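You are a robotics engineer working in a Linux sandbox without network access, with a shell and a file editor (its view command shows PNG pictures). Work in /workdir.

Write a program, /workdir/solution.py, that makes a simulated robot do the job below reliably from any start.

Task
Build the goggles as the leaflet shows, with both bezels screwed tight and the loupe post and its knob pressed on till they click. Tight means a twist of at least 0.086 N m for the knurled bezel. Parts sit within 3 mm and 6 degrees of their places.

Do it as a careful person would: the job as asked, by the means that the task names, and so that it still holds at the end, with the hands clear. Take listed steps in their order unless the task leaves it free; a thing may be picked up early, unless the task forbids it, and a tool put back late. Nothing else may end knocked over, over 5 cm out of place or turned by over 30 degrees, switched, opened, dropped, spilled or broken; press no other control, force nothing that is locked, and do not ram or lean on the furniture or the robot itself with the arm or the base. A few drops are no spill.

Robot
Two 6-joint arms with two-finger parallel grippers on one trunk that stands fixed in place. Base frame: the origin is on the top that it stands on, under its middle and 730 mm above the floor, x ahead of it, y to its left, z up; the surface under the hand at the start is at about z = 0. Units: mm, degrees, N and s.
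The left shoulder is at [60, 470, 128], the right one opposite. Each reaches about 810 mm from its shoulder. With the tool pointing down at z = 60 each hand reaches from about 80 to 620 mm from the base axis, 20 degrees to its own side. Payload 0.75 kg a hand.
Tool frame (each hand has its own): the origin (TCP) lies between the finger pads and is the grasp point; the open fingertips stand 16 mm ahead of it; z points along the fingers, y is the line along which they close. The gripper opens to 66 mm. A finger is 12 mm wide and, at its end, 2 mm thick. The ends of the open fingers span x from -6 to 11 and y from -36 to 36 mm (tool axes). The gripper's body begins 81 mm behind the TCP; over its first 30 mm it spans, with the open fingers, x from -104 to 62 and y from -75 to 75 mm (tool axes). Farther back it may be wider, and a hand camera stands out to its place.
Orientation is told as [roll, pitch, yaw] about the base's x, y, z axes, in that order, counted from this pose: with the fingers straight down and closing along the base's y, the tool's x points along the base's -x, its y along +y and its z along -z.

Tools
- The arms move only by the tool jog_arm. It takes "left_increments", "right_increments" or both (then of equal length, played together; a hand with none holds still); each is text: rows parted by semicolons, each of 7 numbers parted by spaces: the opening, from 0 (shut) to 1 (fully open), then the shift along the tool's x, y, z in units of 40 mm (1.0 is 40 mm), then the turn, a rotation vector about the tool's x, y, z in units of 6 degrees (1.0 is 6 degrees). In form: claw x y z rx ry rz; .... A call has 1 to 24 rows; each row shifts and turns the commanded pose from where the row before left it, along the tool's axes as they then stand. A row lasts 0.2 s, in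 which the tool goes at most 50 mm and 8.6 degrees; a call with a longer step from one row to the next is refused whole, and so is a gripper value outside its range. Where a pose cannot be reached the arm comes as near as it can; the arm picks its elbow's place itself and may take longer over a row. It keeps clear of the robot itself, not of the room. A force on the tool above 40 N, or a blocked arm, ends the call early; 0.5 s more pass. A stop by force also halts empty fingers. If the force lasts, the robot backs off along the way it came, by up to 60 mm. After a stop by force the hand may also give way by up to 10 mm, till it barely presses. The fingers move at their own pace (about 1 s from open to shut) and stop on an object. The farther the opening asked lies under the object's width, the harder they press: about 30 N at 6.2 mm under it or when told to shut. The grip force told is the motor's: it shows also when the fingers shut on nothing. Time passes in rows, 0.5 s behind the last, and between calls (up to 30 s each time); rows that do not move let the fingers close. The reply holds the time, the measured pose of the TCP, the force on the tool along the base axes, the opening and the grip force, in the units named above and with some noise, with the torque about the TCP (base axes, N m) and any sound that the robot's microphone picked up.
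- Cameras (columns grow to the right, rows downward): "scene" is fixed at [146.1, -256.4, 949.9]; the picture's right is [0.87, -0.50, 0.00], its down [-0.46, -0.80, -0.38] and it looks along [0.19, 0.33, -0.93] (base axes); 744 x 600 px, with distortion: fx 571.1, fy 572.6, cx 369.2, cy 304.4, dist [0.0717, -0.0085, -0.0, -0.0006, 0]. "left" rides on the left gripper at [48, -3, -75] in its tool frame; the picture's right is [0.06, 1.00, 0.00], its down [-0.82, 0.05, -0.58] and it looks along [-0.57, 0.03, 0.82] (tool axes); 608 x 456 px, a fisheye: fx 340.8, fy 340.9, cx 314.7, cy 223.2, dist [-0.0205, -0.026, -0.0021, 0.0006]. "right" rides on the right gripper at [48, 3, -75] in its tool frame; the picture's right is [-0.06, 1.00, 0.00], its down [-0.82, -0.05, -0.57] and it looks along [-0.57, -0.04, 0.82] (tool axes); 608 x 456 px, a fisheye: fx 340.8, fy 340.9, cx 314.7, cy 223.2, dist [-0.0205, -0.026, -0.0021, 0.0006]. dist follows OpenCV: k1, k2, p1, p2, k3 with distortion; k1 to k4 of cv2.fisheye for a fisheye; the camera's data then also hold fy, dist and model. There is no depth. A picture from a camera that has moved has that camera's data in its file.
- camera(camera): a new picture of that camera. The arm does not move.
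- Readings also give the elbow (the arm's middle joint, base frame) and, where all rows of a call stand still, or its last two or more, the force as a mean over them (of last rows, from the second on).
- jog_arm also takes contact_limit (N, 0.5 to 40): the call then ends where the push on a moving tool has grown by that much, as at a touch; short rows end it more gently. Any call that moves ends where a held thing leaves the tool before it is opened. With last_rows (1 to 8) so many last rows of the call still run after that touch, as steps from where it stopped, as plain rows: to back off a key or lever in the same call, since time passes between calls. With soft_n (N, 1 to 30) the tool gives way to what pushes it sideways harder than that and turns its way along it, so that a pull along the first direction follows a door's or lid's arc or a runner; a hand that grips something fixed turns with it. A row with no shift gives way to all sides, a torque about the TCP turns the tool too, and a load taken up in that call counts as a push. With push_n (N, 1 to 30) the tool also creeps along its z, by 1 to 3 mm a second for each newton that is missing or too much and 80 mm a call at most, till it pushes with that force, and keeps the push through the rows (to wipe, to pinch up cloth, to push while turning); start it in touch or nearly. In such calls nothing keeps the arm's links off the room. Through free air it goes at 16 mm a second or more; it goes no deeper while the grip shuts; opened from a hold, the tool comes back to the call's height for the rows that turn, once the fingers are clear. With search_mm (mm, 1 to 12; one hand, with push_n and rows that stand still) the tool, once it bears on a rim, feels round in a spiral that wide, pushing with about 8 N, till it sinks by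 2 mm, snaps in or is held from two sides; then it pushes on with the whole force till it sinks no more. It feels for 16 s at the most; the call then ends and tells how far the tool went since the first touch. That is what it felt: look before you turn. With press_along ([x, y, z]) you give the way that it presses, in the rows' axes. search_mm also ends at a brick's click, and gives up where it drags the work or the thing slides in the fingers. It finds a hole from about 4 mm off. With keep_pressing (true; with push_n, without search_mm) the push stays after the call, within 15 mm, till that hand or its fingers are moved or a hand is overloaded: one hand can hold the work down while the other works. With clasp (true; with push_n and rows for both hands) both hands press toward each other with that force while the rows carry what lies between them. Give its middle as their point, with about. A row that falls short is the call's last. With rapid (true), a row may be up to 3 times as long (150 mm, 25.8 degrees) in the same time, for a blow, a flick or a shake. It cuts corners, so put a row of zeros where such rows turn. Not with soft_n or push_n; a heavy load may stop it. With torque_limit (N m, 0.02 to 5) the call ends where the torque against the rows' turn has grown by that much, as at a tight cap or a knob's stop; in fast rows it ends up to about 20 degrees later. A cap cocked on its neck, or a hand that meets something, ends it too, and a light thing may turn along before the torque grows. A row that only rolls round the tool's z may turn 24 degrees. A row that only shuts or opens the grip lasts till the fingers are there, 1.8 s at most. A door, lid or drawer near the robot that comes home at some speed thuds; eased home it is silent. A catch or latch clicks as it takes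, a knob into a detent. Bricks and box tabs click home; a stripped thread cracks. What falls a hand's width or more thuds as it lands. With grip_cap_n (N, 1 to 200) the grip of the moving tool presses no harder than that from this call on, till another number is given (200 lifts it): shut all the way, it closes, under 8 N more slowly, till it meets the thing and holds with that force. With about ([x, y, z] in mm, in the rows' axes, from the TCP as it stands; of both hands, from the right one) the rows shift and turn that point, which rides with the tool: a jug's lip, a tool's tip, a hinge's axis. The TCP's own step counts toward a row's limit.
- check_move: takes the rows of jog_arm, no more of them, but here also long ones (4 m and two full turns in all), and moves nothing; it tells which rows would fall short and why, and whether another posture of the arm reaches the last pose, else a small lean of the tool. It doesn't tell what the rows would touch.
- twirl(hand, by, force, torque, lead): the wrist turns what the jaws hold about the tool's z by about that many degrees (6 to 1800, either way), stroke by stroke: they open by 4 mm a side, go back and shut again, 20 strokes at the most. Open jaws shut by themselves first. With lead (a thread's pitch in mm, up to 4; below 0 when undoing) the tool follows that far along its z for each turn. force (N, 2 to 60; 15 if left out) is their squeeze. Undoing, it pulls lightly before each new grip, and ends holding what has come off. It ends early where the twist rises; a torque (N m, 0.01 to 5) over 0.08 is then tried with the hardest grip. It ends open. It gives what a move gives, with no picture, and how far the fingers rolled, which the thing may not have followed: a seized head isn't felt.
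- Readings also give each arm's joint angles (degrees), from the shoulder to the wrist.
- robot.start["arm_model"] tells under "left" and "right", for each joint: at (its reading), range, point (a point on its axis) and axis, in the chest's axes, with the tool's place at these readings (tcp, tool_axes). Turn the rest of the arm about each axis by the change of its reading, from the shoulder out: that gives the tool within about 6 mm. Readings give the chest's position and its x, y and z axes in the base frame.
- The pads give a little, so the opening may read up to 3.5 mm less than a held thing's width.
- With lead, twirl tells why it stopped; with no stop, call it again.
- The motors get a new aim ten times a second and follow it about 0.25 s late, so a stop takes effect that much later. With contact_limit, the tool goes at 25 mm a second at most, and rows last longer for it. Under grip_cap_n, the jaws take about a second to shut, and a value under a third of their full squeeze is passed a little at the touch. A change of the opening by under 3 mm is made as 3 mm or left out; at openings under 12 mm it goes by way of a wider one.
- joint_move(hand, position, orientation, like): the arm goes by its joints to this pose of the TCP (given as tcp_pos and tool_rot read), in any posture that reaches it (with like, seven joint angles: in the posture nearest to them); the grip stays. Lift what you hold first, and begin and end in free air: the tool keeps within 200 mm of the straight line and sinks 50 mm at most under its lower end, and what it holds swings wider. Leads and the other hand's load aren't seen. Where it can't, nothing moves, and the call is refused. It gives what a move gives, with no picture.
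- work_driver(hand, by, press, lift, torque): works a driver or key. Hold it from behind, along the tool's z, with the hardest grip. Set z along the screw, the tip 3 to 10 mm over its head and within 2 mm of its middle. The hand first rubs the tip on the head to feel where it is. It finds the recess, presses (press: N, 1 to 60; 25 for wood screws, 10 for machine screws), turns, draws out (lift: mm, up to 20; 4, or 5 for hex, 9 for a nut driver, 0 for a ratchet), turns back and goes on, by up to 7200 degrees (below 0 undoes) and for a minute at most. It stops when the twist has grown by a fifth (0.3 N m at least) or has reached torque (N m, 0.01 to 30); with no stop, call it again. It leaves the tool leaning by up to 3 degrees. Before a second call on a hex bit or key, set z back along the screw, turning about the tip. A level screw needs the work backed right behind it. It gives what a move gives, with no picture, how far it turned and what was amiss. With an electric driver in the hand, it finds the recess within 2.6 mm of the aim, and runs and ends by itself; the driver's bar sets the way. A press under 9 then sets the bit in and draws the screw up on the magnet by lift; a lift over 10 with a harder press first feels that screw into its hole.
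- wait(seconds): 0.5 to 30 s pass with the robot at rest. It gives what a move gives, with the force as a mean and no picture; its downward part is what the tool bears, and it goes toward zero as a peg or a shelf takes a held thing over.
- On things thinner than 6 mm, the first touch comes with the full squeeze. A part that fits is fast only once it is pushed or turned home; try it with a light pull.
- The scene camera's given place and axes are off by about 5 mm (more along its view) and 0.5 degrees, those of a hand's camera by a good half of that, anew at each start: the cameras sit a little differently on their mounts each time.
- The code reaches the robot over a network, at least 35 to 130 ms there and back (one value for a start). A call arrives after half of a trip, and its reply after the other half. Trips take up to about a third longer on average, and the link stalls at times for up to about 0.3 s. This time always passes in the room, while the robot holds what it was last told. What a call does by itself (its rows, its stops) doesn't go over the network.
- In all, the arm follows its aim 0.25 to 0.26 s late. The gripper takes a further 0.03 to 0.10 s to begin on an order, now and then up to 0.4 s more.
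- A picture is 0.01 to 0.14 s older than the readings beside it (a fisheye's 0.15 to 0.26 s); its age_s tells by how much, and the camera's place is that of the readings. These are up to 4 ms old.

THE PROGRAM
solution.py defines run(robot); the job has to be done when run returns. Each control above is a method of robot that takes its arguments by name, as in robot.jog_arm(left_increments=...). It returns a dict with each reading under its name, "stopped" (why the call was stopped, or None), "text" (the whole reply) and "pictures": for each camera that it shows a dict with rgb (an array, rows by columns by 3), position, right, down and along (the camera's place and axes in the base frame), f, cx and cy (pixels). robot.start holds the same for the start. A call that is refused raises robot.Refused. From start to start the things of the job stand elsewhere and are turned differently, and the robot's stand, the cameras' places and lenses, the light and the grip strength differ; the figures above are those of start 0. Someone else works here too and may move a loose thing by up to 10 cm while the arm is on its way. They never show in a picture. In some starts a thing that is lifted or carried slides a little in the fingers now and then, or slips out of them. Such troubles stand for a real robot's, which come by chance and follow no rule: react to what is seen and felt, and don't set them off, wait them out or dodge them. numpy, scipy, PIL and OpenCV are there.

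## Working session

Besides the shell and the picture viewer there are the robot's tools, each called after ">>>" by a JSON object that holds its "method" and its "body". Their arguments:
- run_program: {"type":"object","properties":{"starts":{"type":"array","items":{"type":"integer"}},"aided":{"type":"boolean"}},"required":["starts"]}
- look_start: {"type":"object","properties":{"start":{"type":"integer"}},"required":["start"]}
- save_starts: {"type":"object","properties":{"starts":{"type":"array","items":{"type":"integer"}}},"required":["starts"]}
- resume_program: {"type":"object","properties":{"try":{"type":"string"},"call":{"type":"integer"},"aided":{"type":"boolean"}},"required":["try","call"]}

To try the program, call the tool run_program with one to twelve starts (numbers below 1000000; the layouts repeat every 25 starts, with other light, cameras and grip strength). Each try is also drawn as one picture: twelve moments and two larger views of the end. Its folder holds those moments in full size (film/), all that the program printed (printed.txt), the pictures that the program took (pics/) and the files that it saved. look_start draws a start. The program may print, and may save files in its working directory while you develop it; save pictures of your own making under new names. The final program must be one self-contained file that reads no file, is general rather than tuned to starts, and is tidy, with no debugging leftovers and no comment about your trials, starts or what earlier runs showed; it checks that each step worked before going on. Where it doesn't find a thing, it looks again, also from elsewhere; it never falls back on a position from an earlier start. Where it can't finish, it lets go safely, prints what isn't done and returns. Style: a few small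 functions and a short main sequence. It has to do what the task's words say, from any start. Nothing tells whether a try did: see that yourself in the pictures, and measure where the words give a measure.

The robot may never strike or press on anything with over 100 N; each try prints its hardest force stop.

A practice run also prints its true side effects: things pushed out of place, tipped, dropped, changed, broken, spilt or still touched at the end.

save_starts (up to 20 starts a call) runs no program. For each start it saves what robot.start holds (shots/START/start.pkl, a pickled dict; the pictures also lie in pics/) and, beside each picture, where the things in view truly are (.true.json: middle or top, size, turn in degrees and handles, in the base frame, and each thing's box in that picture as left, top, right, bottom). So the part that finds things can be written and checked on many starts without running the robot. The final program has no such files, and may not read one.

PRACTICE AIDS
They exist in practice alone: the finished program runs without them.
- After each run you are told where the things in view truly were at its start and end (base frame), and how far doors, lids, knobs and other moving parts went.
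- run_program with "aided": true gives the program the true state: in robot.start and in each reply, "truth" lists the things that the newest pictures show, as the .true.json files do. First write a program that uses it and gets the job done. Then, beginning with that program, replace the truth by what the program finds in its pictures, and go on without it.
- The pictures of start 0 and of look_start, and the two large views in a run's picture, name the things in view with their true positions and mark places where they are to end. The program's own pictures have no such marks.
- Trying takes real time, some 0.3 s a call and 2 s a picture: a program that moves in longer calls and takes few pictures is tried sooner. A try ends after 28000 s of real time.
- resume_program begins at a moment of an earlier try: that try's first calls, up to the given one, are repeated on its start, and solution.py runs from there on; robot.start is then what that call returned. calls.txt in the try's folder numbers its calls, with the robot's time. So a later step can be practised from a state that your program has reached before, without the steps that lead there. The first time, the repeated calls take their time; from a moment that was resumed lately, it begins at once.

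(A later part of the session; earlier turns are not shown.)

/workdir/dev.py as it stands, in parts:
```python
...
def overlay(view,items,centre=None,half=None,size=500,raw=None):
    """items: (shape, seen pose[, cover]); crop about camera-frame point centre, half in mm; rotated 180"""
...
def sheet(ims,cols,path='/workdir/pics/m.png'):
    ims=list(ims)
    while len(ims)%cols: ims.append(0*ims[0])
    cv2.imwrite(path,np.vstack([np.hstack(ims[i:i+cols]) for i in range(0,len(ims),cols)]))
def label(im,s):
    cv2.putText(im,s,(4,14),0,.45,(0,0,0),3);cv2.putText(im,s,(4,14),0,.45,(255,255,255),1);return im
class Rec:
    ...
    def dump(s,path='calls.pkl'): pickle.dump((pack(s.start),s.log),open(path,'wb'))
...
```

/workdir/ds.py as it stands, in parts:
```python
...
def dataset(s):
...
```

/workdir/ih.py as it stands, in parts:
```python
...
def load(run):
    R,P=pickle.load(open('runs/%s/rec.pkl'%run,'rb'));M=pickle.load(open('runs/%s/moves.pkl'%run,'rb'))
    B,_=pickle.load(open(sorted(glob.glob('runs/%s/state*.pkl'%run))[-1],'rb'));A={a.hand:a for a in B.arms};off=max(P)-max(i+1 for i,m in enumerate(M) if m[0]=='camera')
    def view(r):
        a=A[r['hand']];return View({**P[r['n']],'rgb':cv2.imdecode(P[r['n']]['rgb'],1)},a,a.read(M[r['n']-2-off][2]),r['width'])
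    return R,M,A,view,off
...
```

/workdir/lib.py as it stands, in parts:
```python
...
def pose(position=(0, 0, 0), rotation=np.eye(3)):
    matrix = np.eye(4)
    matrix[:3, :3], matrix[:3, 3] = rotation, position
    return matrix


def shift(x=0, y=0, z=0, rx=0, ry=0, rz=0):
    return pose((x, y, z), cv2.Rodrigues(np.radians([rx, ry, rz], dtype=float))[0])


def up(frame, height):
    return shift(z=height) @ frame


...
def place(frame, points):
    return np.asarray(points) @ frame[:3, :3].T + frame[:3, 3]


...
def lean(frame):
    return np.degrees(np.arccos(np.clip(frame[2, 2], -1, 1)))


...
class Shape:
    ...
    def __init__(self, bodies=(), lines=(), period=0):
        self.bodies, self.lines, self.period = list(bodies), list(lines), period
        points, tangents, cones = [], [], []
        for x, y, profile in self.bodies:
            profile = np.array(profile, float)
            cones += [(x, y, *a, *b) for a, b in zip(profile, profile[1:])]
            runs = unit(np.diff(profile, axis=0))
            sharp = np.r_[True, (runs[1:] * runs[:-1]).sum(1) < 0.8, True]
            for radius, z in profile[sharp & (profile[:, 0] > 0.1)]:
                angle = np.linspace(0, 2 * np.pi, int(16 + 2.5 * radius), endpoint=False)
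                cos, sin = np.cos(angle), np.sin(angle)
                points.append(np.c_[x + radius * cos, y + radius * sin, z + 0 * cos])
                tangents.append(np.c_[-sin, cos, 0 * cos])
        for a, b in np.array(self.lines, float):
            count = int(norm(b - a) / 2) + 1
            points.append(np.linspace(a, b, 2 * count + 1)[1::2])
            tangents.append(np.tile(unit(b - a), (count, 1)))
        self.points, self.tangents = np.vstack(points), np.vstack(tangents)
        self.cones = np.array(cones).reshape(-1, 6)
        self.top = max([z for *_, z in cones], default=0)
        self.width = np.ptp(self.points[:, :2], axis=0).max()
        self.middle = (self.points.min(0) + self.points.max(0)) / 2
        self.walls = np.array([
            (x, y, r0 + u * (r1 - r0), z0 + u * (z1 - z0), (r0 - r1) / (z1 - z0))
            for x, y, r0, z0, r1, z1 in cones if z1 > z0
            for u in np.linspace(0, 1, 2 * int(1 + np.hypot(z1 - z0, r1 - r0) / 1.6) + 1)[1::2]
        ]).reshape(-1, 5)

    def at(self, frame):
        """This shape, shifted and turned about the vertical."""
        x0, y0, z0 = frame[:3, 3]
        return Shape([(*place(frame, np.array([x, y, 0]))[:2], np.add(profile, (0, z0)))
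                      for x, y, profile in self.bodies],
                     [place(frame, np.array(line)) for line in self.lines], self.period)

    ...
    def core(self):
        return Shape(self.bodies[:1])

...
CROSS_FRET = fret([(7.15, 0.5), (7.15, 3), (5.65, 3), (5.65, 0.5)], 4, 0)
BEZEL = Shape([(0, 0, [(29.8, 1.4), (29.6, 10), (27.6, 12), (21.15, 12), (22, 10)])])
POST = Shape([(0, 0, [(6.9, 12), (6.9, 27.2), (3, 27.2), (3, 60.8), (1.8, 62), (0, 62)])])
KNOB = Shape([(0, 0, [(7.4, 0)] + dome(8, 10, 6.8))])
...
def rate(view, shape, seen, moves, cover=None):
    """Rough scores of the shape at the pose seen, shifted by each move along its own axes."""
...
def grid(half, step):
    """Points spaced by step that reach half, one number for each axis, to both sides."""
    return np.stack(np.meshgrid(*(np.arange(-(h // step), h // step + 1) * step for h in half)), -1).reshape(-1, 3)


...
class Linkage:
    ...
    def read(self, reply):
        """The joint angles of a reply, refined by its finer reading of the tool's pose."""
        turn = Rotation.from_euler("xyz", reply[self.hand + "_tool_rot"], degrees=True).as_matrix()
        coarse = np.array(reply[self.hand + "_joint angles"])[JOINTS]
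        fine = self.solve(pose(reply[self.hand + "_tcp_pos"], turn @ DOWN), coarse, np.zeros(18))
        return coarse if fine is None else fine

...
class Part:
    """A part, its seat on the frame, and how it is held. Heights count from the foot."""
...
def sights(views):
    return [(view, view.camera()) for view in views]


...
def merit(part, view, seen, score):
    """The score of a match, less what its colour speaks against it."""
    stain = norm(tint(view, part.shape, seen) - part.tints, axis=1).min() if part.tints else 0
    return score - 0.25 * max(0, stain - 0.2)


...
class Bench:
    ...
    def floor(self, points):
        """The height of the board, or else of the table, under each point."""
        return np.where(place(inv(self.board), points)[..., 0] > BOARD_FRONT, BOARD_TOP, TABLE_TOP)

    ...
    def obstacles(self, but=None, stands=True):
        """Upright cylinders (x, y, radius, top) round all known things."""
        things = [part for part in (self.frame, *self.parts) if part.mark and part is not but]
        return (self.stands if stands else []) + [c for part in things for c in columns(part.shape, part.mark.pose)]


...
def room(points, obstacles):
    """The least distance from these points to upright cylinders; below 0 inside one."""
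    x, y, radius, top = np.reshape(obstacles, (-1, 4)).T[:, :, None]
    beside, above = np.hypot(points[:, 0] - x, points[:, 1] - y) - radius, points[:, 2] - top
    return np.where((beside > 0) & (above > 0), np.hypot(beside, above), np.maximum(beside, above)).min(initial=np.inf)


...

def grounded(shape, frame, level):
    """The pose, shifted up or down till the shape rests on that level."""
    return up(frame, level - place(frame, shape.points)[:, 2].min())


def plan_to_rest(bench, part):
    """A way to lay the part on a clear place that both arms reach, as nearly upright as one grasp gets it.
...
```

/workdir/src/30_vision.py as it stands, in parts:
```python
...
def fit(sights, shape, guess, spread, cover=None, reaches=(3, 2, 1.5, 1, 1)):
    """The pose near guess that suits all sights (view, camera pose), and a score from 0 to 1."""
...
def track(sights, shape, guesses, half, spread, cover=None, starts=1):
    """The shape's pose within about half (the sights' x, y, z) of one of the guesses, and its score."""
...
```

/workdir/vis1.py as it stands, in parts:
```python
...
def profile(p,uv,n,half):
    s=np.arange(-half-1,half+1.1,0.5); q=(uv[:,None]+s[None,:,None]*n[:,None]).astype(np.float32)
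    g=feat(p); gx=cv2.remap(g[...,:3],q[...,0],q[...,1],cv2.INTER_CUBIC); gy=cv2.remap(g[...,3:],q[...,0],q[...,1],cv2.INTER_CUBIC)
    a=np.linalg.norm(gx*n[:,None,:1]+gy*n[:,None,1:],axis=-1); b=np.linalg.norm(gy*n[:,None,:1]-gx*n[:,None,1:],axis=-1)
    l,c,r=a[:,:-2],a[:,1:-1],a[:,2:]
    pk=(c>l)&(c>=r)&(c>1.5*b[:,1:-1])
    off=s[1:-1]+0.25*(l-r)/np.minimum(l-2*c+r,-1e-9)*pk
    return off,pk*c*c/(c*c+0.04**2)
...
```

>>> {"method": "run_program", "body": {"starts": [39,40,41,42,43,44,45,46,47,48,49,50]}}

```text
start 39: the program ran to its end; ended at 1070 s after 861 calls; force stops 0; side effects: none; picture: runs/037_start39/film.png
truly, at the start (base frame, mm): goggle frame middle [325.0, 50.0, 27.0], turned -90.0 degrees; green lens middle [350.0, -165.0, 21.0], turned -90.0 degrees; orange lens middle [415.0, 220.0, 21.0], turned -90.0 degrees; copper cog fret middle [415.0, -110.0, 21.0], turned -90.0 degrees; silver cross fret middle [350.0, 265.0, 21.0], turned -90.0 degrees; large loupe middle [436.0, 65.0, 15.0], turned -70.0 degrees; small loupe middle [416.0, 331.0, 15.0], turned 17.0 degrees; knurled bezel middle [221.0, 248.0, 15.0], turned -8.0 degrees; knurled bezel middle [489.0, -128.0, 15.0], turned 99.0 degrees; loupe post middle [440.0, -35.0, 40.0], turned -90.0 degrees; copper knob middle [219.0, -128.0, 17.0], turned -93.0 degrees; beige project board middle [370.0, 50.0, 10.0], turned -90.0 degrees; goggles leaflet middle [645.0, 91.0, 133.0], turned -89.0 degrees
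truly, at the end (base frame, mm): goggle frame middle [325.0, 48.0, 27.0], turned -90.0 degrees; green lens middle [325.0, 87.0, 41.0], turned -81.0 degrees; orange lens middle [325.0, 10.0, 41.0], turned -115.0 degrees; copper cog fret middle [324.0, 87.0, 44.0], turned -89.0 degrees; silver cross fret middle [325.0, 9.0, 44.0], turned -89.0 degrees; large loupe middle [333.0, -5.0, 56.0], turned -60.0 degrees; small loupe middle [364.0, -11.0, 69.0], turned -134.0 degrees; knurled bezel middle [324.0, 87.0, 43.0], turned -33.0 degrees; knurled bezel middle [325.0, 9.0, 43.0], turned 59.0 degrees; loupe post middle [347.0, -28.0, 54.0], turned -82.0 degrees; copper knob middle [347.0, -28.0, 83.0], turned -104.0 degrees
truly, parts that move: light switch rocker turns from -7 (shut) to 7 (open) degrees: 7 at the start, 7 to 7 on the way, 7 at the end
right bezel: stopped in row 7 (right hand): the held thing left the tool; the commanded pose is now the measured one
The goggles are built.

start 40: the program ran to its end; ended at 837 s after 693 calls; force stops 0; side effects: none; picture: runs/037_start40/film.png
truly, at the start (base frame, mm): goggle frame middle [325.0, 50.0, 27.0], turned -90.0 degrees; green lens middle [350.0, -165.0, 21.0], turned -90.0 degrees; orange lens middle [415.0, 220.0, 21.0], turned -90.0 degrees; copper cog fret middle [415.0, -110.0, 21.0], turned -90.0 degrees; silver cross fret middle [350.0, 265.0, 21.0], turned -90.0 degrees; large loupe middle [436.0, 65.0, 15.0], turned -70.0 degrees; small loupe middle [472.0, 271.0, 15.0], turned 179.0 degrees; knurled bezel middle [275.0, 225.0, 15.0], turned -90.0 degrees; knurled bezel middle [274.0, -215.0, 15.0], turned 69.0 degrees; loupe post middle [440.0, -35.0, 40.0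], turned -90.0 degrees; copper knob middle [498.0, 61.0, 17.0], turned 161.0 degrees; beige project board middle [370.0, 50.0, 10.0], turned -90.0 degrees; goggles leaflet middle [643.0, 45.0, 133.0], turned -90.0 degrees
truly, at the end (base frame, mm): goggle frame middle [320.0, 46.0, 27.0], turned -90.0 degrees; green lens middle [320.0, 85.0, 41.0], turned -78.0 degrees; orange lens middle [320.0, 7.0, 41.0], turned -115.0 degrees; copper cog fret middle [320.0, 85.0, 44.0], turned -89.0 degrees; silver cross fret middle [320.0, 7.0, 44.0], turned -89.0 degrees; large loupe middle [329.0, -7.0, 56.0], turned -62.0 degrees; small loupe middle [359.0, -14.0, 69.0], turned -136.0 degrees; knurled bezel middle [320.0, 85.0, 43.0], turned -117.0 degrees; knurled bezel middle [320.0, 7.0, 43.0], turned 69.0 degrees; loupe post middle [342.0, -31.0, 54.0], turned -82.0 degrees; copper knob middle [342.0, -31.0, 83.0], turned 176.0 degrees
The goggles are built.

start 41: the program ran to its end; ended at 2175 s after 1829 calls; force stops 0; side effects: none; picture: runs/037_start41/film.png
truly, at the start (base frame, mm): goggle frame middle [325.0, 50.0, 27.0], turned -90.0 degrees; green lens middle [350.0, -165.0, 21.0], turned -90.0 degrees; orange lens middle [415.0, 220.0, 21.0], turned -90.0 degrees; copper cog fret middle [415.0, -110.0, 21.0], turned -90.0 degrees; silver cross fret middle [350.0, 265.0, 21.0], turned -90.0 degrees; large loupe middle [436.0, 65.0, 15.0], turned -70.0 degrees; small loupe middle [422.0, -184.0, 15.0], turned 144.0 degrees; knurled bezel middle [275.0, 225.0, 15.0], turned -90.0 degrees; knurled bezel middle [199.0, -104.0, 14.0], turned -2.0 degrees; loupe post middle [440.0, -35.0, 40.0], turned -90.0 degrees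; copper knob middle [507.0, 150.0, 17.0], turned 16.0 degrees; beige project board middle [370.0, 50.0, 10.0], turned -90.0 degrees; goggles leaflet middle [641.0, 60.0, 133.0], turned -90.0 degrees
truly, at the end (base frame, mm): goggle frame middle [325.0, 50.0, 27.0], turned -90.0 degrees; green lens middle [324.0, 89.0, 41.0], turned -67.0 degrees; orange lens middle [325.0, 11.0, 41.0], turned -115.0 degrees; copper cog fret middle [323.0, 90.0, 46.0], turned -87.0 degrees; silver cross fret middle [350.0, 265.0, 21.0], turned -90.0 degrees; large loupe middle [436.0, 65.0, 15.0], turned -70.0 degrees; small loupe middle [422.0, -184.0, 15.0], turned 144.0 degrees; knurled bezel middle [275.0, 225.0, 15.0], turned -90.0 degrees; knurled bezel middle [199.0, -104.0, 14.0], turned -2.0 degrees; loupe post middle [440.0, -35.0, 40.0], turned -90.0 degrees; copper knob middle [507.0, 150.0, 17.0], turned 16.0 degrees
cog fret: stopped in row 11 (right hand): the held thing left the tool; the commanded pose is now the measured one
cog fret: the cog fret is not to be seen
cog fret: the cog fret is not to be seen
cog fret: the cog fret is not to be seen
cog fret: the cog fret is not to be seen
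cog fret: the cog fret is not to be seen
cog fret: the cog fret is not to be seen
cog fret: the cog fret is not to be seen
cog fret: the cog fret is not to be seen
cog fret: the cog fret is not to be seen
cog fret: the cog fret is not to be seen
cog fret: the cog fret is not to be seen
the cog fret cannot be fitted
Not done: cog fret, cross fret, left bezel, right bezel, loupe post, large loupe, small loupe, knob

start 42: the program ran to its end; ended at 992 s after 826 calls; force stops 0; side effects: none; picture: runs/037_start42/film.png
truly, at the start (base frame, mm): goggle frame middle [325.0, 50.0, 27.0], turned -90.0 degrees; green lens middle [350.0, -165.0, 21.0], turned -90.0 degrees; orange lens middle [415.0, 220.0, 21.0], turned -90.0 degrees; copper cog fret middle [415.0, -110.0, 21.0], turned -90.0 degrees; silver cross fret middle [350.0, 265.0, 21.0], turned -90.0 degrees; large loupe middle [436.0, 65.0, 15.0], turned -70.0 degrees; small loupe middle [505.0, 26.0, 15.0], turned 73.0 degrees; knurled bezel middle [216.0, 240.0, 15.0], turned -170.0 degrees; knurled bezel middle [183.0, -164.0, 11.0], turned 14.0 degrees; loupe post middle [440.0, -35.0, 40.0], turned -90.0 degrees; copper knob middle [502.0, 151.0, 17.0], turned -104.0 degrees; beige project board middle [370.0, 50.0, 10.0], turned -90.0 degrees; goggles leaflet middle [640.0, 50.0, 133.0], turned -90.0 degrees
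truly, at the end (base frame, mm): goggle frame middle [325.0, 53.0, 27.0], turned -92.0 degrees; green lens middle [326.0, 92.0, 41.0], turned -81.0 degrees; orange lens middle [324.0, 14.0, 41.0], turned -117.0 degrees; copper cog fret middle [326.0, 92.0, 44.0], turned -92.0 degrees; silver cross fret middle [324.0, 14.0, 44.0], turned -92.0 degrees; large loupe middle [333.0, 0.0, 56.0], turned -63.0 degrees; small loupe middle [363.0, -7.0, 69.0], turned -137.0 degrees; knurled bezel middle [326.0, 92.0, 43.0], turned 169.0 degrees; knurled bezel middle [324.0, 14.0, 43.0], turned -15.0 degrees; loupe post middle [345.0, -24.0, 54.0], turned -85.0 degrees; copper knob middle [345.0, -24.0, 83.0], turned -96.0 degrees
right bezel: the right bezel is not where it was
The goggles are built.

start 43: the program ran to its end; ended at 878 s after 718 calls; force stops 0; side effects: none; picture: runs/037_start43/film.png
truly, at the start (base frame, mm): goggle frame middle [325.0, 50.0, 27.0], turned -90.0 degrees; green lens middle [350.0, -165.0, 21.0], turned -90.0 degrees; orange lens middle [415.0, 220.0, 21.0], turned -90.0 degrees; copper cog fret middle [415.0, -110.0, 21.0], turned -90.0 degrees; silver cross fret middle [350.0, 265.0, 21.0], turned -90.0 degrees; large loupe middle [471.0, 57.0, 15.0], turned 38.0 degrees; small loupe middle [315.0, 346.0, 15.0], turned -35.0 degrees; knurled bezel middle [218.0, 263.0, 15.0], turned -88.0 degrees; knurled bezel middle [251.0, -215.0, 15.0], turned 0.0 degrees; loupe post middle [440.0, -35.0, 40.0], turned -90.0 degrees; copper knob middle [410.0, -30.0, 17.0], turned -175.0 degrees; beige project board middle [370.0, 50.0, 10.0], turned -90.0 degrees; goggles leaflet middle [644.0, 15.0, 133.0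], turned -90.0 degrees
truly, at the end (base frame, mm): goggle frame middle [331.0, 54.0, 27.0], turned -88.0 degrees; green lens middle [330.0, 92.0, 41.0], turned -82.0 degrees; orange lens middle [332.0, 15.0, 41.0], turned -113.0 degrees; copper cog fret middle [330.0, 93.0, 44.0], turned -89.0 degrees; silver cross fret middle [332.0, 15.0, 44.0], turned -88.0 degrees; large loupe middle [340.0, 0.0, 56.0], turned -57.0 degrees; small loupe middle [371.0, -4.0, 69.0], turned -132.0 degrees; knurled bezel middle [330.0, 93.0, 43.0], turned -102.0 degrees; knurled bezel middle [332.0, 15.0, 43.0], turned -4.0 degrees; loupe post middle [355.0, -23.0, 54.0], turned -81.0 degrees; copper knob middle [355.0, -23.0, 83.0], turned -102.0 degrees
The goggles are built.

start 44: the program ran to its end; ended at 817 s after 643 calls; force stops 0; side effects: none; picture: runs/037_start44/film.png
truly, at the start (base frame, mm): goggle frame middle [325.0, 50.0, 27.0], turned -90.0 degrees; green lens middle [350.0, -165.0, 21.0], turned -90.0 degrees; orange lens middle [415.0, 220.0, 21.0], turned -90.0 degrees; copper cog fret middle [415.0, -110.0, 21.0], turned -90.0 degrees; silver cross fret middle [350.0, 265.0, 21.0], turned -90.0 degrees; large loupe middle [436.0, 65.0, 15.0], turned -70.0 degrees; small loupe middle [427.0, 297.0, 15.0], turned 113.0 degrees; knurled bezel middle [224.0, 270.0, 15.0], turned 67.0 degrees; knurled bezel middle [270.0, -167.0, 15.0], turned 13.0 degrees; loupe post middle [440.0, -35.0, 40.0], turned -90.0 degrees; copper knob middle [423.0, -162.0, 17.0], turned -145.0 degrees; beige project board middle [370.0, 50.0, 10.0], turned -90.0 degrees; goggles leaflet middle [640.0, 50.0, 133.0], turned -90.0 degrees
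truly, at the end (base frame, mm): goggle frame middle [326.0, 51.0, 27.0], turned -92.0 degrees; green lens middle [328.0, 90.0, 41.0], turned -58.0 degrees; orange lens middle [325.0, 12.0, 41.0], turned -118.0 degrees; copper cog fret middle [327.0, 90.0, 44.0], turned -92.0 degrees; silver cross fret middle [325.0, 12.0, 44.0], turned -93.0 degrees; large loupe middle [334.0, -3.0, 56.0], turned -63.0 degrees; small loupe middle [363.0, -9.0, 69.0], turned -135.0 degrees; knurled bezel middle [327.0, 90.0, 43.0], turned 35.0 degrees; knurled bezel middle [325.0, 12.0, 43.0], turned 6.0 degrees; loupe post middle [346.0, -26.0, 54.0], turned -84.0 degrees; copper knob middle [346.0, -26.0, 83.0], turned -123.0 degrees
The goggles are built.

start 45: the program ran to its end; ended at 1011 s after 805 calls; force stops 0; side effects: none; picture: runs/037_start45/film.png
truly, at the start (base frame, mm): goggle frame middle [325.0, 50.0, 27.0], turned -90.0 degrees; green lens middle [350.0, -165.0, 21.0], turned -90.0 degrees; orange lens middle [415.0, 220.0, 21.0], turned -90.0 degrees; copper cog fret middle [415.0, -110.0, 21.0], turned -90.0 degrees; silver cross fret middle [350.0, 265.0, 21.0], turned -90.0 degrees; large loupe middle [459.0, 92.0, 15.0], turned 171.0 degrees; small loupe middle [495.0, 269.0, 15.0], turned -21.0 degrees; knurled bezel middle [183.0, 233.0, 11.0], turned 2.0 degrees; knurled bezel middle [229.0, -197.0, 15.0], turned -52.0 degrees; loupe post middle [440.0, -35.0, 40.0], turned -90.0 degrees; copper knob middle [303.0, -145.0, 17.0], turned 36.0 degrees; beige project board middle [370.0, 50.0, 10.0], turned -90.0 degrees; goggles leaflet middle [640.0, 50.0, 133.0], turned -90.0 degrees
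truly, at the end (base frame, mm): goggle frame middle [327.0, 52.0, 27.0], turned -91.0 degrees; green lens middle [328.0, 91.0, 41.0], turned -80.0 degrees; orange lens middle [327.0, 13.0, 41.0], turned -116.0 degrees; copper cog fret middle [328.0, 91.0, 44.0], turned -91.0 degrees; silver cross fret middle [327.0, 13.0, 44.0], turned -92.0 degrees; large loupe middle [335.0, -2.0, 57.0], turned -61.0 degrees; small loupe middle [366.0, -9.0, 69.0], turned -137.0 degrees; knurled bezel middle [328.0, 91.0, 43.0], turned -48.0 degrees; knurled bezel middle [327.0, 13.0, 43.0], turned -67.0 degrees; loupe post middle [348.0, -25.0, 54.0], turned -83.0 degrees; copper knob middle [348.0, -25.0, 83.0], turned 45.0 degrees
large loupe: the large loupe is not where it was
The goggles are built.

start 46: the program ran to its end; ended at 876 s after 723 calls; force stops 0; side effects: none; picture: runs/037_start46/film.png
truly, at the start (base frame, mm): goggle frame middle [325.0, 50.0, 27.0], turned -90.0 degrees; green lens middle [350.0, -165.0, 21.0], turned -90.0 degrees; orange lens middle [415.0, 220.0, 21.0], turned -90.0 degrees; copper cog fret middle [415.0, -110.0, 21.0], turned -90.0 degrees; silver cross fret middle [350.0, 265.0, 21.0], turned -90.0 degrees; large loupe middle [466.0, 24.0, 15.0], turned 17.0 degrees; small loupe middle [389.0, 331.0, 15.0], turned 152.0 degrees; knurled bezel middle [272.0, 255.0, 15.0], turned 3.0 degrees; knurled bezel middle [203.0, -179.0, 15.0], turned 107.0 degrees; loupe post middle [440.0, -35.0, 40.0], turned -90.0 degrees; copper knob middle [462.0, -201.0, 17.0], turned 108.0 degrees; beige project board middle [370.0, 50.0, 10.0], turned -90.0 degrees; goggles leaflet middle [647.0, 26.0, 133.0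], turned -90.0 degrees
truly, at the end (base frame, mm): goggle frame middle [324.0, 51.0, 27.0], turned -90.0 degrees; green lens middle [323.0, 90.0, 41.0], turned -77.0 degrees; orange lens middle [324.0, 12.0, 41.0], turned -115.0 degrees; copper cog fret middle [323.0, 90.0, 44.0], turned -89.0 degrees; silver cross fret middle [324.0, 12.0, 44.0], turned -90.0 degrees; large loupe middle [333.0, -2.0, 56.0], turned -61.0 degrees; small loupe middle [364.0, -9.0, 69.0], turned -136.0 degrees; knurled bezel middle [323.0, 90.0, 43.0], turned -24.0 degrees; knurled bezel middle [324.0, 12.0, 43.0], turned 156.0 degrees; loupe post middle [346.0, -26.0, 54.0], turned -82.0 degrees; copper knob middle [346.0, -26.0, 83.0], turned 132.0 degrees
knob: the frame cannot be held down
The goggles are built.

start 47: the program ran to its end; ended at 1058 s after 840 calls; force stops 0; side effects: none; picture: runs/037_start47/film.png
truly, at the start (base frame, mm): goggle frame middle [325.0, 50.0, 27.0], turned -90.0 degrees; green lens middle [350.0, -165.0, 21.0], turned -90.0 degrees; orange lens middle [415.0, 220.0, 21.0], turned -90.0 degrees; copper cog fret middle [415.0, -110.0, 21.0], turned -90.0 degrees; silver cross fret middle [350.0, 265.0, 21.0], turned -90.0 degrees; large loupe middle [457.0, 41.0, 15.0], turned -171.0 degrees; small loupe middle [477.0, 141.0, 15.0], turned 91.0 degrees; knurled bezel middle [208.0, 241.0, 15.0], turned 159.0 degrees; knurled bezel middle [249.0, -166.0, 15.0], turned -179.0 degrees; loupe post middle [440.0, -35.0, 40.0], turned -90.0 degrees; copper knob middle [422.0, -177.0, 17.0], turned 5.0 degrees; beige project board middle [370.0, 50.0, 10.0], turned -90.0 degrees; goggles leaflet middle [640.0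, 50.0, 133.0], turned -90.0 degrees
truly, at the end (base frame, mm): goggle frame middle [323.0, 49.0, 27.0], turned -92.0 degrees; green lens middle [324.0, 88.0, 41.0], turned -53.0 degrees; orange lens middle [322.0, 10.0, 41.0], turned -117.0 degrees; copper cog fret middle [324.0, 88.0, 44.0], turned -94.0 degrees; silver cross fret middle [322.0, 10.0, 44.0], turned -91.0 degrees; large loupe middle [330.0, -5.0, 56.0], turned -62.0 degrees; small loupe middle [360.0, -11.0, 69.0], turned -136.0 degrees; knurled bezel middle [324.0, 88.0, 43.0], turned 144.0 degrees; knurled bezel middle [322.0, 10.0, 43.0], turned 176.0 degrees; loupe post middle [343.0, -28.0, 54.0], turned -84.0 degrees; copper knob middle [343.0, -28.0, 83.0], turned 27.0 degrees
right bezel: the right bezel is not where it was
right bezel: stopped in row 1 (right hand): the held thing left the tool; the commanded pose is now the measured one
The goggles are built.

start 48: the program ran to its end; ended at 858 s after 718 calls; force stops 0; side effects: none; picture: runs/037_start48/film.png
truly, at the start (base frame, mm): goggle frame middle [325.0, 50.0, 27.0], turned -90.0 degrees; green lens middle [350.0, -165.0, 21.0], turned -90.0 degrees; orange lens middle [415.0, 220.0, 21.0], turned -90.0 degrees; copper cog fret middle [415.0, -110.0, 21.0], turned -90.0 degrees; silver cross fret middle [350.0, 265.0, 21.0], turned -90.0 degrees; large loupe middle [447.0, 48.0, 15.0], turned 112.0 degrees; small loupe middle [383.0, 349.0, 15.0], turned -167.0 degrees; knurled bezel middle [254.0, 238.0, 15.0], turned 80.0 degrees; knurled bezel middle [262.0, -154.0, 15.0], turned 1.0 degrees; loupe post middle [440.0, -35.0, 40.0], turned -90.0 degrees; copper knob middle [469.0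, -145.0, 17.0], turned 91.0 degrees; beige project board middle [370.0, 50.0, 10.0], turned -90.0 degrees; goggles leaflet middle [644.0, 47.0, 133.0], turned -90.0 degrees
truly, at the end (base frame, mm): goggle frame middle [329.0, 52.0, 27.0], turned -89.0 degrees; green lens middle [329.0, 90.0, 41.0], turned -77.0 degrees; orange lens middle [330.0, 13.0, 41.0], turned -115.0 degrees; copper cog fret middle [328.0, 91.0, 44.0], turned -88.0 degrees; silver cross fret middle [330.0, 13.0, 44.0], turned -88.0 degrees; large loupe middle [339.0, -2.0, 56.0], turned -59.0 degrees; small loupe middle [369.0, -7.0, 69.0], turned -132.0 degrees; knurled bezel middle [329.0, 91.0, 43.0], turned 54.0 degrees; knurled bezel middle [330.0, 13.0, 43.0], turned -13.0 degrees; loupe post middle [352.0, -25.0, 54.0], turned -83.0 degrees; copper knob middle [352.0, -25.0, 83.0], turned 105.0 degrees
The goggles are built.

start 49: the program ran to its end; ended at 853 s after 709 calls; force stops 0; side effects: none; picture: runs/037_start49/film.png
truly, at the start (base frame, mm): goggle frame middle [325.0, 50.0, 27.0], turned -90.0 degrees; green lens middle [350.0, -165.0, 21.0], turned -90.0 degrees; orange lens middle [415.0, 220.0, 21.0], turned -90.0 degrees; copper cog fret middle [415.0, -110.0, 21.0], turned -90.0 degrees; silver cross fret middle [350.0, 265.0, 21.0], turned -90.0 degrees; large loupe middle [453.0, 105.0, 15.0], turned 142.0 degrees; small loupe middle [486.0, 208.0, 15.0], turned 77.0 degrees; knurled bezel middle [238.0, 242.0, 15.0], turned -155.0 degrees; knurled bezel middle [242.0, -94.0, 15.0], turned -8.0 degrees; loupe post middle [440.0, -35.0, 40.0], turned -90.0 degrees; copper knob middle [482.0, -196.0, 17.0], turned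 10.0 degrees; beige project board middle [370.0, 50.0, 10.0], turned -90.0 degrees; goggles leaflet middle [640.0, 50.0, 133.0], turned -90.0 degrees
truly, at the end (base frame, mm): goggle frame middle [329.0, 51.0, 27.0], turned -90.0 degrees; green lens middle [330.0, 90.0, 41.0], turned -54.0 degrees; orange lens middle [329.0, 12.0, 41.0], turned -115.0 degrees; copper cog fret middle [330.0, 90.0, 44.0], turned -91.0 degrees; silver cross fret middle [329.0, 12.0, 44.0], turned -91.0 degrees; large loupe middle [338.0, -3.0, 56.0], turned -60.0 degrees; small loupe middle [368.0, -9.0, 69.0], turned -135.0 degrees; knurled bezel middle [330.0, 90.0, 43.0], turned -170.0 degrees; knurled bezel middle [329.0, 12.0, 43.0], turned -31.0 degrees; loupe post middle [351.0, -26.0, 54.0], turned -80.0 degrees; copper knob middle [351.0, -26.0, 83.0], turned 72.0 degrees
The goggles are built.

start 50: the program ran to its end; ended at 839 s after 676 calls; force stops 0; side effects: none; picture: runs/037_start50/film.png
truly, at the start (base frame, mm): goggle frame middle [325.0, 50.0, 27.0], turned -90.0 degrees; green lens middle [350.0, -165.0, 21.0], turned -90.0 degrees; orange lens middle [415.0, 220.0, 21.0], turned -90.0 degrees; copper cog fret middle [415.0, -110.0, 21.0], turned -90.0 degrees; silver cross fret middle [350.0, 265.0, 21.0], turned -90.0 degrees; large loupe middle [436.0, 65.0, 15.0], turned -70.0 degrees; small loupe middle [484.0, 271.0, 15.0], turned -150.0 degrees; knurled bezel middle [193.0, 255.0, 12.0], turned -153.0 degrees; knurled bezel middle [209.0, -144.0, 15.0], turned 116.0 degrees; loupe post middle [440.0, -35.0, 40.0], turned -90.0 degrees; copper knob middle [452.0, -202.0, 17.0], turned 168.0 degrees; beige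 project board middle [370.0, 50.0, 10.0], turned -90.0 degrees; goggles leaflet middle [646.0, 50.0, 133.0], turned -89.0 degrees
truly, at the end (base frame, mm): goggle frame middle [326.0, 50.0, 27.0], turned -91.0 degrees; green lens middle [327.0, 89.0, 41.0], turned -78.0 degrees; orange lens middle [326.0, 11.0, 41.0], turned -114.0 degrees; copper cog fret middle [327.0, 89.0, 44.0], turned -90.0 degrees; silver cross fret middle [326.0, 11.0, 44.0], turned -90.0 degrees; large loupe middle [334.0, -4.0, 56.0], turned -60.0 degrees; small loupe middle [364.0, -10.0, 69.0], turned -133.0 degrees; knurled bezel middle [326.0, 89.0, 43.0], turned 142.0 degrees; knurled bezel middle [326.0, 11.0, 43.0], turned 75.0 degrees; loupe post middle [347.0, -28.0, 54.0], turned -84.0 degrees; copper knob middle [347.0, -27.0, 83.0], turned -173.0 degrees
The goggles are built.
```

```bash
cd /workdir; cp lib.py good5.py; python - <<'P'
def sub(f,a,b):
    s=open('src/'+f).read(); assert s.count(a)==1,(f,a,s.count(a)); open('src/'+f,'w').write(s.replace(a,b))
sub('20_shapes.py','''        self.cones = np.array(cones).reshape(-1, 6)
''','''        undersides = [(x, y, *profile[-1], *profile[0]) for x, y, profile in self.bodies]
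        self.cones = np.array(cones + undersides).reshape(-1, 6)
''')
sub('20_shapes.py','(21.15, 12), (22, 10)])','(21.15, 12), (22, 10), (26.2, 10), (26.2, 0)])')
sub('20_shapes.py','[(6.9, 12), (6.9, 27.2)','[(3, 0), (3, 12), (6.9, 12), (6.9, 27.2)')
sub('70_plan.py','''def grounded(shape, frame, level):
    """The pose, shifted up or down till the shape rests on that level."""
    return up(frame, level - place(frame, shape.points)[:, 2].min())


''','')
open('src/35_tumbled.py','w').write('''# ---------------------------------------------------------------- finding a shape that lies any way

def grounded(shape, frame, level):
    """The pose, shifted up or down till the shape rests on that level."""
    return up(frame, level - place(frame, shape.points)[:, 2].min())


def leanings(step, most):
    """Turns that lean an upright axis to all sides, by up to most."""
    return [shift(rz=way) @ shift(ry=slant) for slant in np.linspace(0, most, int(most / step) + 1)
            for way in np.linspace(0, 360, int(1 + 360 / step * np.sin(np.radians(slant))), endpoint=False)]


def tumbled(view, shape, centre, levels, most):
    """The likeliest poses of a round shape near centre, with its lowest point on one of these levels."""
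    camera, peaks = view.camera(), []
    moves = grid((36, 36, 0), norm(camera[:3, 3] - centre) / 170)
    for turn, level in product(leanings(6 + 130 / norm(shape.points - shape.middle, axis=1).max(), most), levels):
        guess = grounded(shape, pose(centre) @ turn @ pose(-shape.middle), level)
        scores = rate(view, shape, inv(camera) @ guess, moves @ guess[:3, :3])
        peaks.append((scores.max(), pose(moves[scores.argmax()]) @ guess))
    return peaks
''')
P
./build.sh; cat > t9.py <<'P'
from ds import *
def axis_t(t): return t['tilt']
for s in map(int,sys.argv[1:]):
    B,views,S,items=dataset(s);ims=[];rng=np.random.default_rng(s);out=[]
    for p,t,ns in items:
        V=views(ns);c=np.array(t['centre'],float);core=p.shape.core();t0=time.time()
        cen=c+np.r_[rng.uniform(-12,12,2),0]
        near=room(np.r_[cen[:2],30][None],B.obstacles(p,False) or [(0,0,0,0)])<45
        peaks=[tumbled(v,core,cen,(9,42) if near else (9,),90 if p.thin or p.loupe else 180) for v in V]
        out.append((cen,peaks))
        print(s,p.name,t['tilt'],near,len(V),len(peaks[0]),'%.0fs'%(time.time()-t0),[('%.2f'%max(x[0] for x in P),np.rint(place(max(P,key=lambda x:x[0])[1],core.middle)-c).astype(int).tolist(),int(lean(max(P,key=lambda x:x[0])[1]))) for P in peaks],flush=True)
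    pickle.dump(out,open('state/peaks%d.pkl'%s,'wb'))
P
export OMP_NUM_THREADS=1 OPENBLAS_NUM_THREADS=1; (python t9.py 1001 > p1.out 2>&1 &  python t9.py 1002 > p2.out 2>&1; wait); cat p1.out p2.out
```

```text
1001 green lens 174 False 4 159 5s [('0.84', [5, 1, -3], 0), ('0.78', [6, 0, -3], 0), ('0.80', [4, 2, 2], 12), ('0.76', [7, 2, -3], 0)]
1001 orange lens 180 True 4 318 10s [('0.84', [7, 1, 0], 0), ('0.81', [6, 2, 0], 0), ('0.87', [5, 0, 0], 0), ('0.88', [7, 1, 0], 0)]
1001 cog fret 180 False 4 159 5s [('0.72', [6, 1, -1], 0), ('0.69', [7, 2, -1], 0), ('0.64', [6, 1, -1], 0), ('0.64', [6, 1, -1], 0)]
1001 cross fret 90 False 4 159 6s [('0.66', [4, 0, 0], 90), ('0.66', [4, 2, 0], 90), ('0.73', [5, 1, 0], 90), ('0.54', [5, 0, 0], 90)]
1001 large loupe 173 True 4 236 8s [('0.84', [6, 19, -1], 0), ('0.84', [8, 17, -1], 0), ('0.73', [4, 18, 4], 14), ('0.69', [6, 21, -1], 0)]
1001 small loupe 43 True 4 164 5s [('0.67', [-1, -8, 1], 72), ('0.74', [-14, -4, -2], 36), ('0.65', [-13, -4, -2], 36), ('0.66', [8, -15, 33], 54)]
1001 left bezel 180 False 4 386 12s [('0.79', [7, 0, 0], 180), ('0.78', [9, 1, 0], 180), ('0.79', [6, 2, 0], 180), ('0.79', [6, 1, 0], 180)]
1001 left bezel 90 False 4 386 14s [('0.52', [9, 0, 0], 84), ('0.53', [6, 1, 0], 84), ('0.59', [6, 1, 0], 95), ('0.56', [8, 0, 0], 95)]
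1001 loupe post 90 False 4 392 12s [('0.57', [5, 2, 2], 84), ('0.52', [5, 0, 2], 84), ('0.51', [29, 33, 20], 148), ('0.52', [7, 2, 2], 84)]
1001 knob 112 True 4 140 4s [('0.65', [-2, -2, -2], 102), ('0.77', [-10, -6, -6], 154), ('0.75', [-46, -11, -2], 77), ('0.65', [6, 4, -6], 25)]
1002 green lens 180 True 4 318 9s [('0.86', [7, 0, 0], 0), ('0.86', [9, 0, 0], 0), ('0.88', [7, 0, 0], 0), ('0.84', [7, 0, 0], 0)]
1002 orange lens 90 False 4 159 6s [('0.45', [10, -2, 0], 90), ('0.62', [9, -2, 0], 90), ('0.51', [9, -1, -1], 77), ('0.64', [8, 0, 0], 90)]
1002 cog fret 170 False 4 159 6s [('0.67', [6, -3, -4], 12), ('0.70', [8, -3, -4], 12), ('0.68', [9, -1, -4], 12), ('0.86', [8, -1, -4], 12)]
1002 cross fret 180 False 4 159 5s [('0.88', [6, 0, -1], 0), ('0.86', [6, 1, -1], 0), ('0.87', [6, 1, -1], 0), ('0.86', [5, 0, -1], 0)]
1002 large loupe 0 False 4 118 4s [('0.76', [-10, -3, -4], 0), ('0.62', [-10, -2, -4], 0), ('0.61', [-10, -2, 1], 14), ('0.69', [-2, -38, 11], 75)]
1002 small loupe 47 True 4 164 6s [('0.64', [20, 15, -15], 72), ('0.67', [28, 4, -15], 90), ('0.71', [-24, 17, -15], 72), ('0.72', [-25, 15, -15], 72)]
1002 left bezel 52 True 4 772 31s [('0.62', [5, -1, -4], 42), ('0.69', [7, 0, 0], 52), ('0.59', [-9, -20, -16], 10), ('0.60', [-16, -14, -7], 31)]
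1002 left bezel 90 False 4 386 16s [('0.59', [7, -1, 1], 95), ('0.52', [-32, 22, 1], 105), ('0.48', [6, -1, 1], 84), ('0.50', [13, -1, 1], 84)]
1002 loupe post 90 True 4 784 24s [('0.62', [-20, 19, 20], 148), ('0.58', [-32, 31, 23], 21), ('0.52', [-41, 17, 23], 158), ('0.64', [-32, 11, 21], 31)]
1002 knob 88 True 4 140 4s [('0.72', [12, 5, -2], 51), ('0.69', [11, 3, -5], 25), ('0.74', [12, 7, -1], 77), ('0.73', [11, 5, -2], 51)]
```

```bash
cd /workdir; cat > t10.py <<'P'
from ds import *
def apart(peaks,shape,count):
    out=[]
    for s,T in sorted(peaks,key=lambda p:-p[0]):
        ends=place(T,shape.middle+np.outer((0,1),(0,0,15)))
        if len(out)<count and all(abs(ends-e).max()>7 for e,_ in out): out.append((ends,T))
    return [T for _,T in out]
def rests(B,part,shape,T):
    P=place(T,shape.points);ob=B.obstacles(part)
    low=(P[:,2]-B.floor(P)).min()
    return low>-4 and room(P+(0,0,8),ob)>-4 and (low<14 or room(P,ob)<6)
def stage2(B,part,V,peaks):
    core=Part('',part.shape.core(),part.tints);sh=core.shape;pivot=pose(sh.middle);ctr=sh.at(inv(pivot));res=[]
    for v,P in zip(V,peaks):
        P=[(s,T) for s,T in sorted(P,key=lambda p:-p[0])[:150] if rests(B,part,sh,T)]
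        P=[(merit(core,v,inv(v.camera())@T,s),T) for s,T in P]
        for T in apart(P,sh,8):
            F,s=track(sights(V),ctr,[T@pivot],(12,12,12),[4,4,4,8,8,1],starts=2)
            F,s=fit(sights(V),ctr,F,[3,3,3,8,8,1]);F=F@inv(pivot)
            if rests(B,part,sh,F): res.append((np.mean([merit(core,w,inv(w.camera())@F,s) for w in V]),F,s))
    return sorted(res,key=lambda r:-r[0])
if __name__=='__main__':
  ims=[]
  for s in map(int,sys.argv[1:]):
    B,views,S,items=dataset(s);PK=pickle.load(open('state/peaks%d.pkl'%s,'rb'))
    for (p,t,ns),(cen,peaks) in zip(items,PK):
        V=views(ns);c=np.array(t['centre'],float);core=p.shape.core();t0=time.time();res=stage2(B,p,V,peaks)
        keep=apart([r[:2] for r in res],core,3);res=[r for r in res if any(r[1] is k for k in keep)]
        print(s,p.name,t['tilt'],'%.0fs'%(time.time()-t0),[('%.2f/%.2f'%(m,sc),np.rint(place(F,core.middle)-c).astype(int).tolist(),int(lean(F))) for m,F,sc in res],flush=True)
        v=V[1];ims.append(label(overlay(v,[(core,inv(v.camera())@r[1]) for r in res[:1]],place(inv(v.camera()),c+(5,0,0)),48,280),'%s %d'%(p.name,t['tilt'])))
  sheet(ims,5,'/workdir/pics/m%s.png'%sys.argv[1])
P
export OMP_NUM_THREADS=1 OPENBLAS_NUM_THREADS=1; (python t10.py 1001 > p1.out 2>&1 &  python t10.py 1002 > p2.out 2>&1; wait); cat p1.out p2.out; python -c "
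import cv2,numpy as np
cv2.imwrite('pics/m.png',np.vstack([cv2.imread('pics/m100%d.png'%i) for i in (1,2)]))"; (python t9.py 1003 1004 1007 > p3.out 2>&1 &  python t9.py 1005 1006 > p4.out 2>&1 &)
```

```text
1001 green lens 174 7s [('0.72/0.76', [6, 0, -1], 4), ('0.56/0.60', [22, -22, -4], 1), ('0.26/0.27', [-33, -10, 17], 91)]
1001 orange lens 180 8s [('0.80/0.80', [7, 1, 0], 0), ('0.28/0.33', [-41, 46, 55], 66), ('0.26/0.30', [-44, 55, 47], 73)]
1001 cog fret 180 7s [('0.58/0.59', [6, 1, 0], 0), ('0.28/0.30', [8, -3, 11], 40), ('0.25/0.27', [22, 1, 17], 64)]
1001 cross fret 90 8s [('0.55/0.55', [5, 1, 1], 90), ('0.53/0.53', [5, 1, 1], 89), ('0.21/0.21', [17, 2, 4], 53)]
1001 large loupe 173 6s [('0.71/0.71', [7, 19, 2], 6), ('0.29/0.30', [13, 18, 12], 60), ('0.26/0.26', [-50, 25, 41], 60)]
1001 small loupe 43 6s [('0.57/0.57', [-14, -3, 0], 39), ('0.37/0.38', [9, -6, 8], 85), ('0.35/0.35', [-14, -2, 2], 9)]
1001 left bezel 180 8s [('0.67/0.69', [7, 1, 1], 179), ('0.59/0.59', [7, 1, 2], 0)]
1001 left bezel 90 8s [('0.50/0.51', [7, 1, 0], 89), ('0.37/0.38', [9, 0, 0], 87), ('0.24/0.26', [1, 1, -3], 105)]
1001 loupe post 90 8s [('0.48/0.49', [6, 1, 0], 89), ('0.35/0.35', [24, -12, 0], 89), ('0.28/0.28', [6, -1, 6], 104)]
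1001 knob 112 6s [('0.50/0.50', [-3, -1, 3], 114), ('0.49/0.49', [2, 2, -8], 23), ('0.45/0.45', [10, 2, -4], 59)]
1002 green lens 180 8s [('0.78/0.78', [8, 0, 0], 0), ('0.23/0.23', [3, 3, 14], 47), ('0.22/0.24', [24, -4, 24], 52)]
1002 orange lens 90 6s [('0.67/0.71', [9, 0, 0], 90), ('0.66/0.69', [9, 0, 0], 90), ('0.17/0.22', [9, 6, -7], 38)]
1002 cog fret 170 8s [('0.74/0.74', [7, -1, 1], 9), ('0.48/0.48', [8, 1, 0], 20), ('0.33/0.33', [3, -3, 9], 47)]
1002 cross fret 180 8s [('0.85/0.85', [6, 0, 0], 0), ('0.44/0.44', [2, 0, 1], 18), ('0.30/0.30', [-2, -43, 19], 79)]
1002 large loupe 0 6s [('0.52/0.52', [-10, -2, -3], 1), ('0.44/0.45', [-11, -3, -1], 24), ('0.30/0.31', [-14, 0, 9], 59)]
1002 small loupe 47 7s [('0.37/0.37', [21, 5, 12], 38), ('0.35/0.37', [-6, -29, -8], 75), ('0.35/0.36', [-21, 6, -9], 75)]
1002 left bezel 52 9s [('0.57/0.57', [7, 0, 0], 51), ('0.39/0.39', [6, -1, 0], 128), ('0.37/0.37', [-15, -16, -2], 0)]
1002 left bezel 90 8s [('0.54/0.54', [6, 0, 1], 90), ('0.38/0.38', [6, -1, 1], 92), ('0.18/0.21', [10, -6, -8], 34)]
1002 loupe post 90 7s [('0.39/0.39', [8, 0, -1], 90), ('0.18/0.18', [-14, -14, 23], 147), ('0.18/0.19', [-40, 20, 25], 147)]
1002 knob 88 6s [('0.63/0.63', [13, 6, 1], 92), ('0.55/0.56', [5, -3, -5], 61), ('0.50/0.50', [6, 4, -8], 25)]
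```

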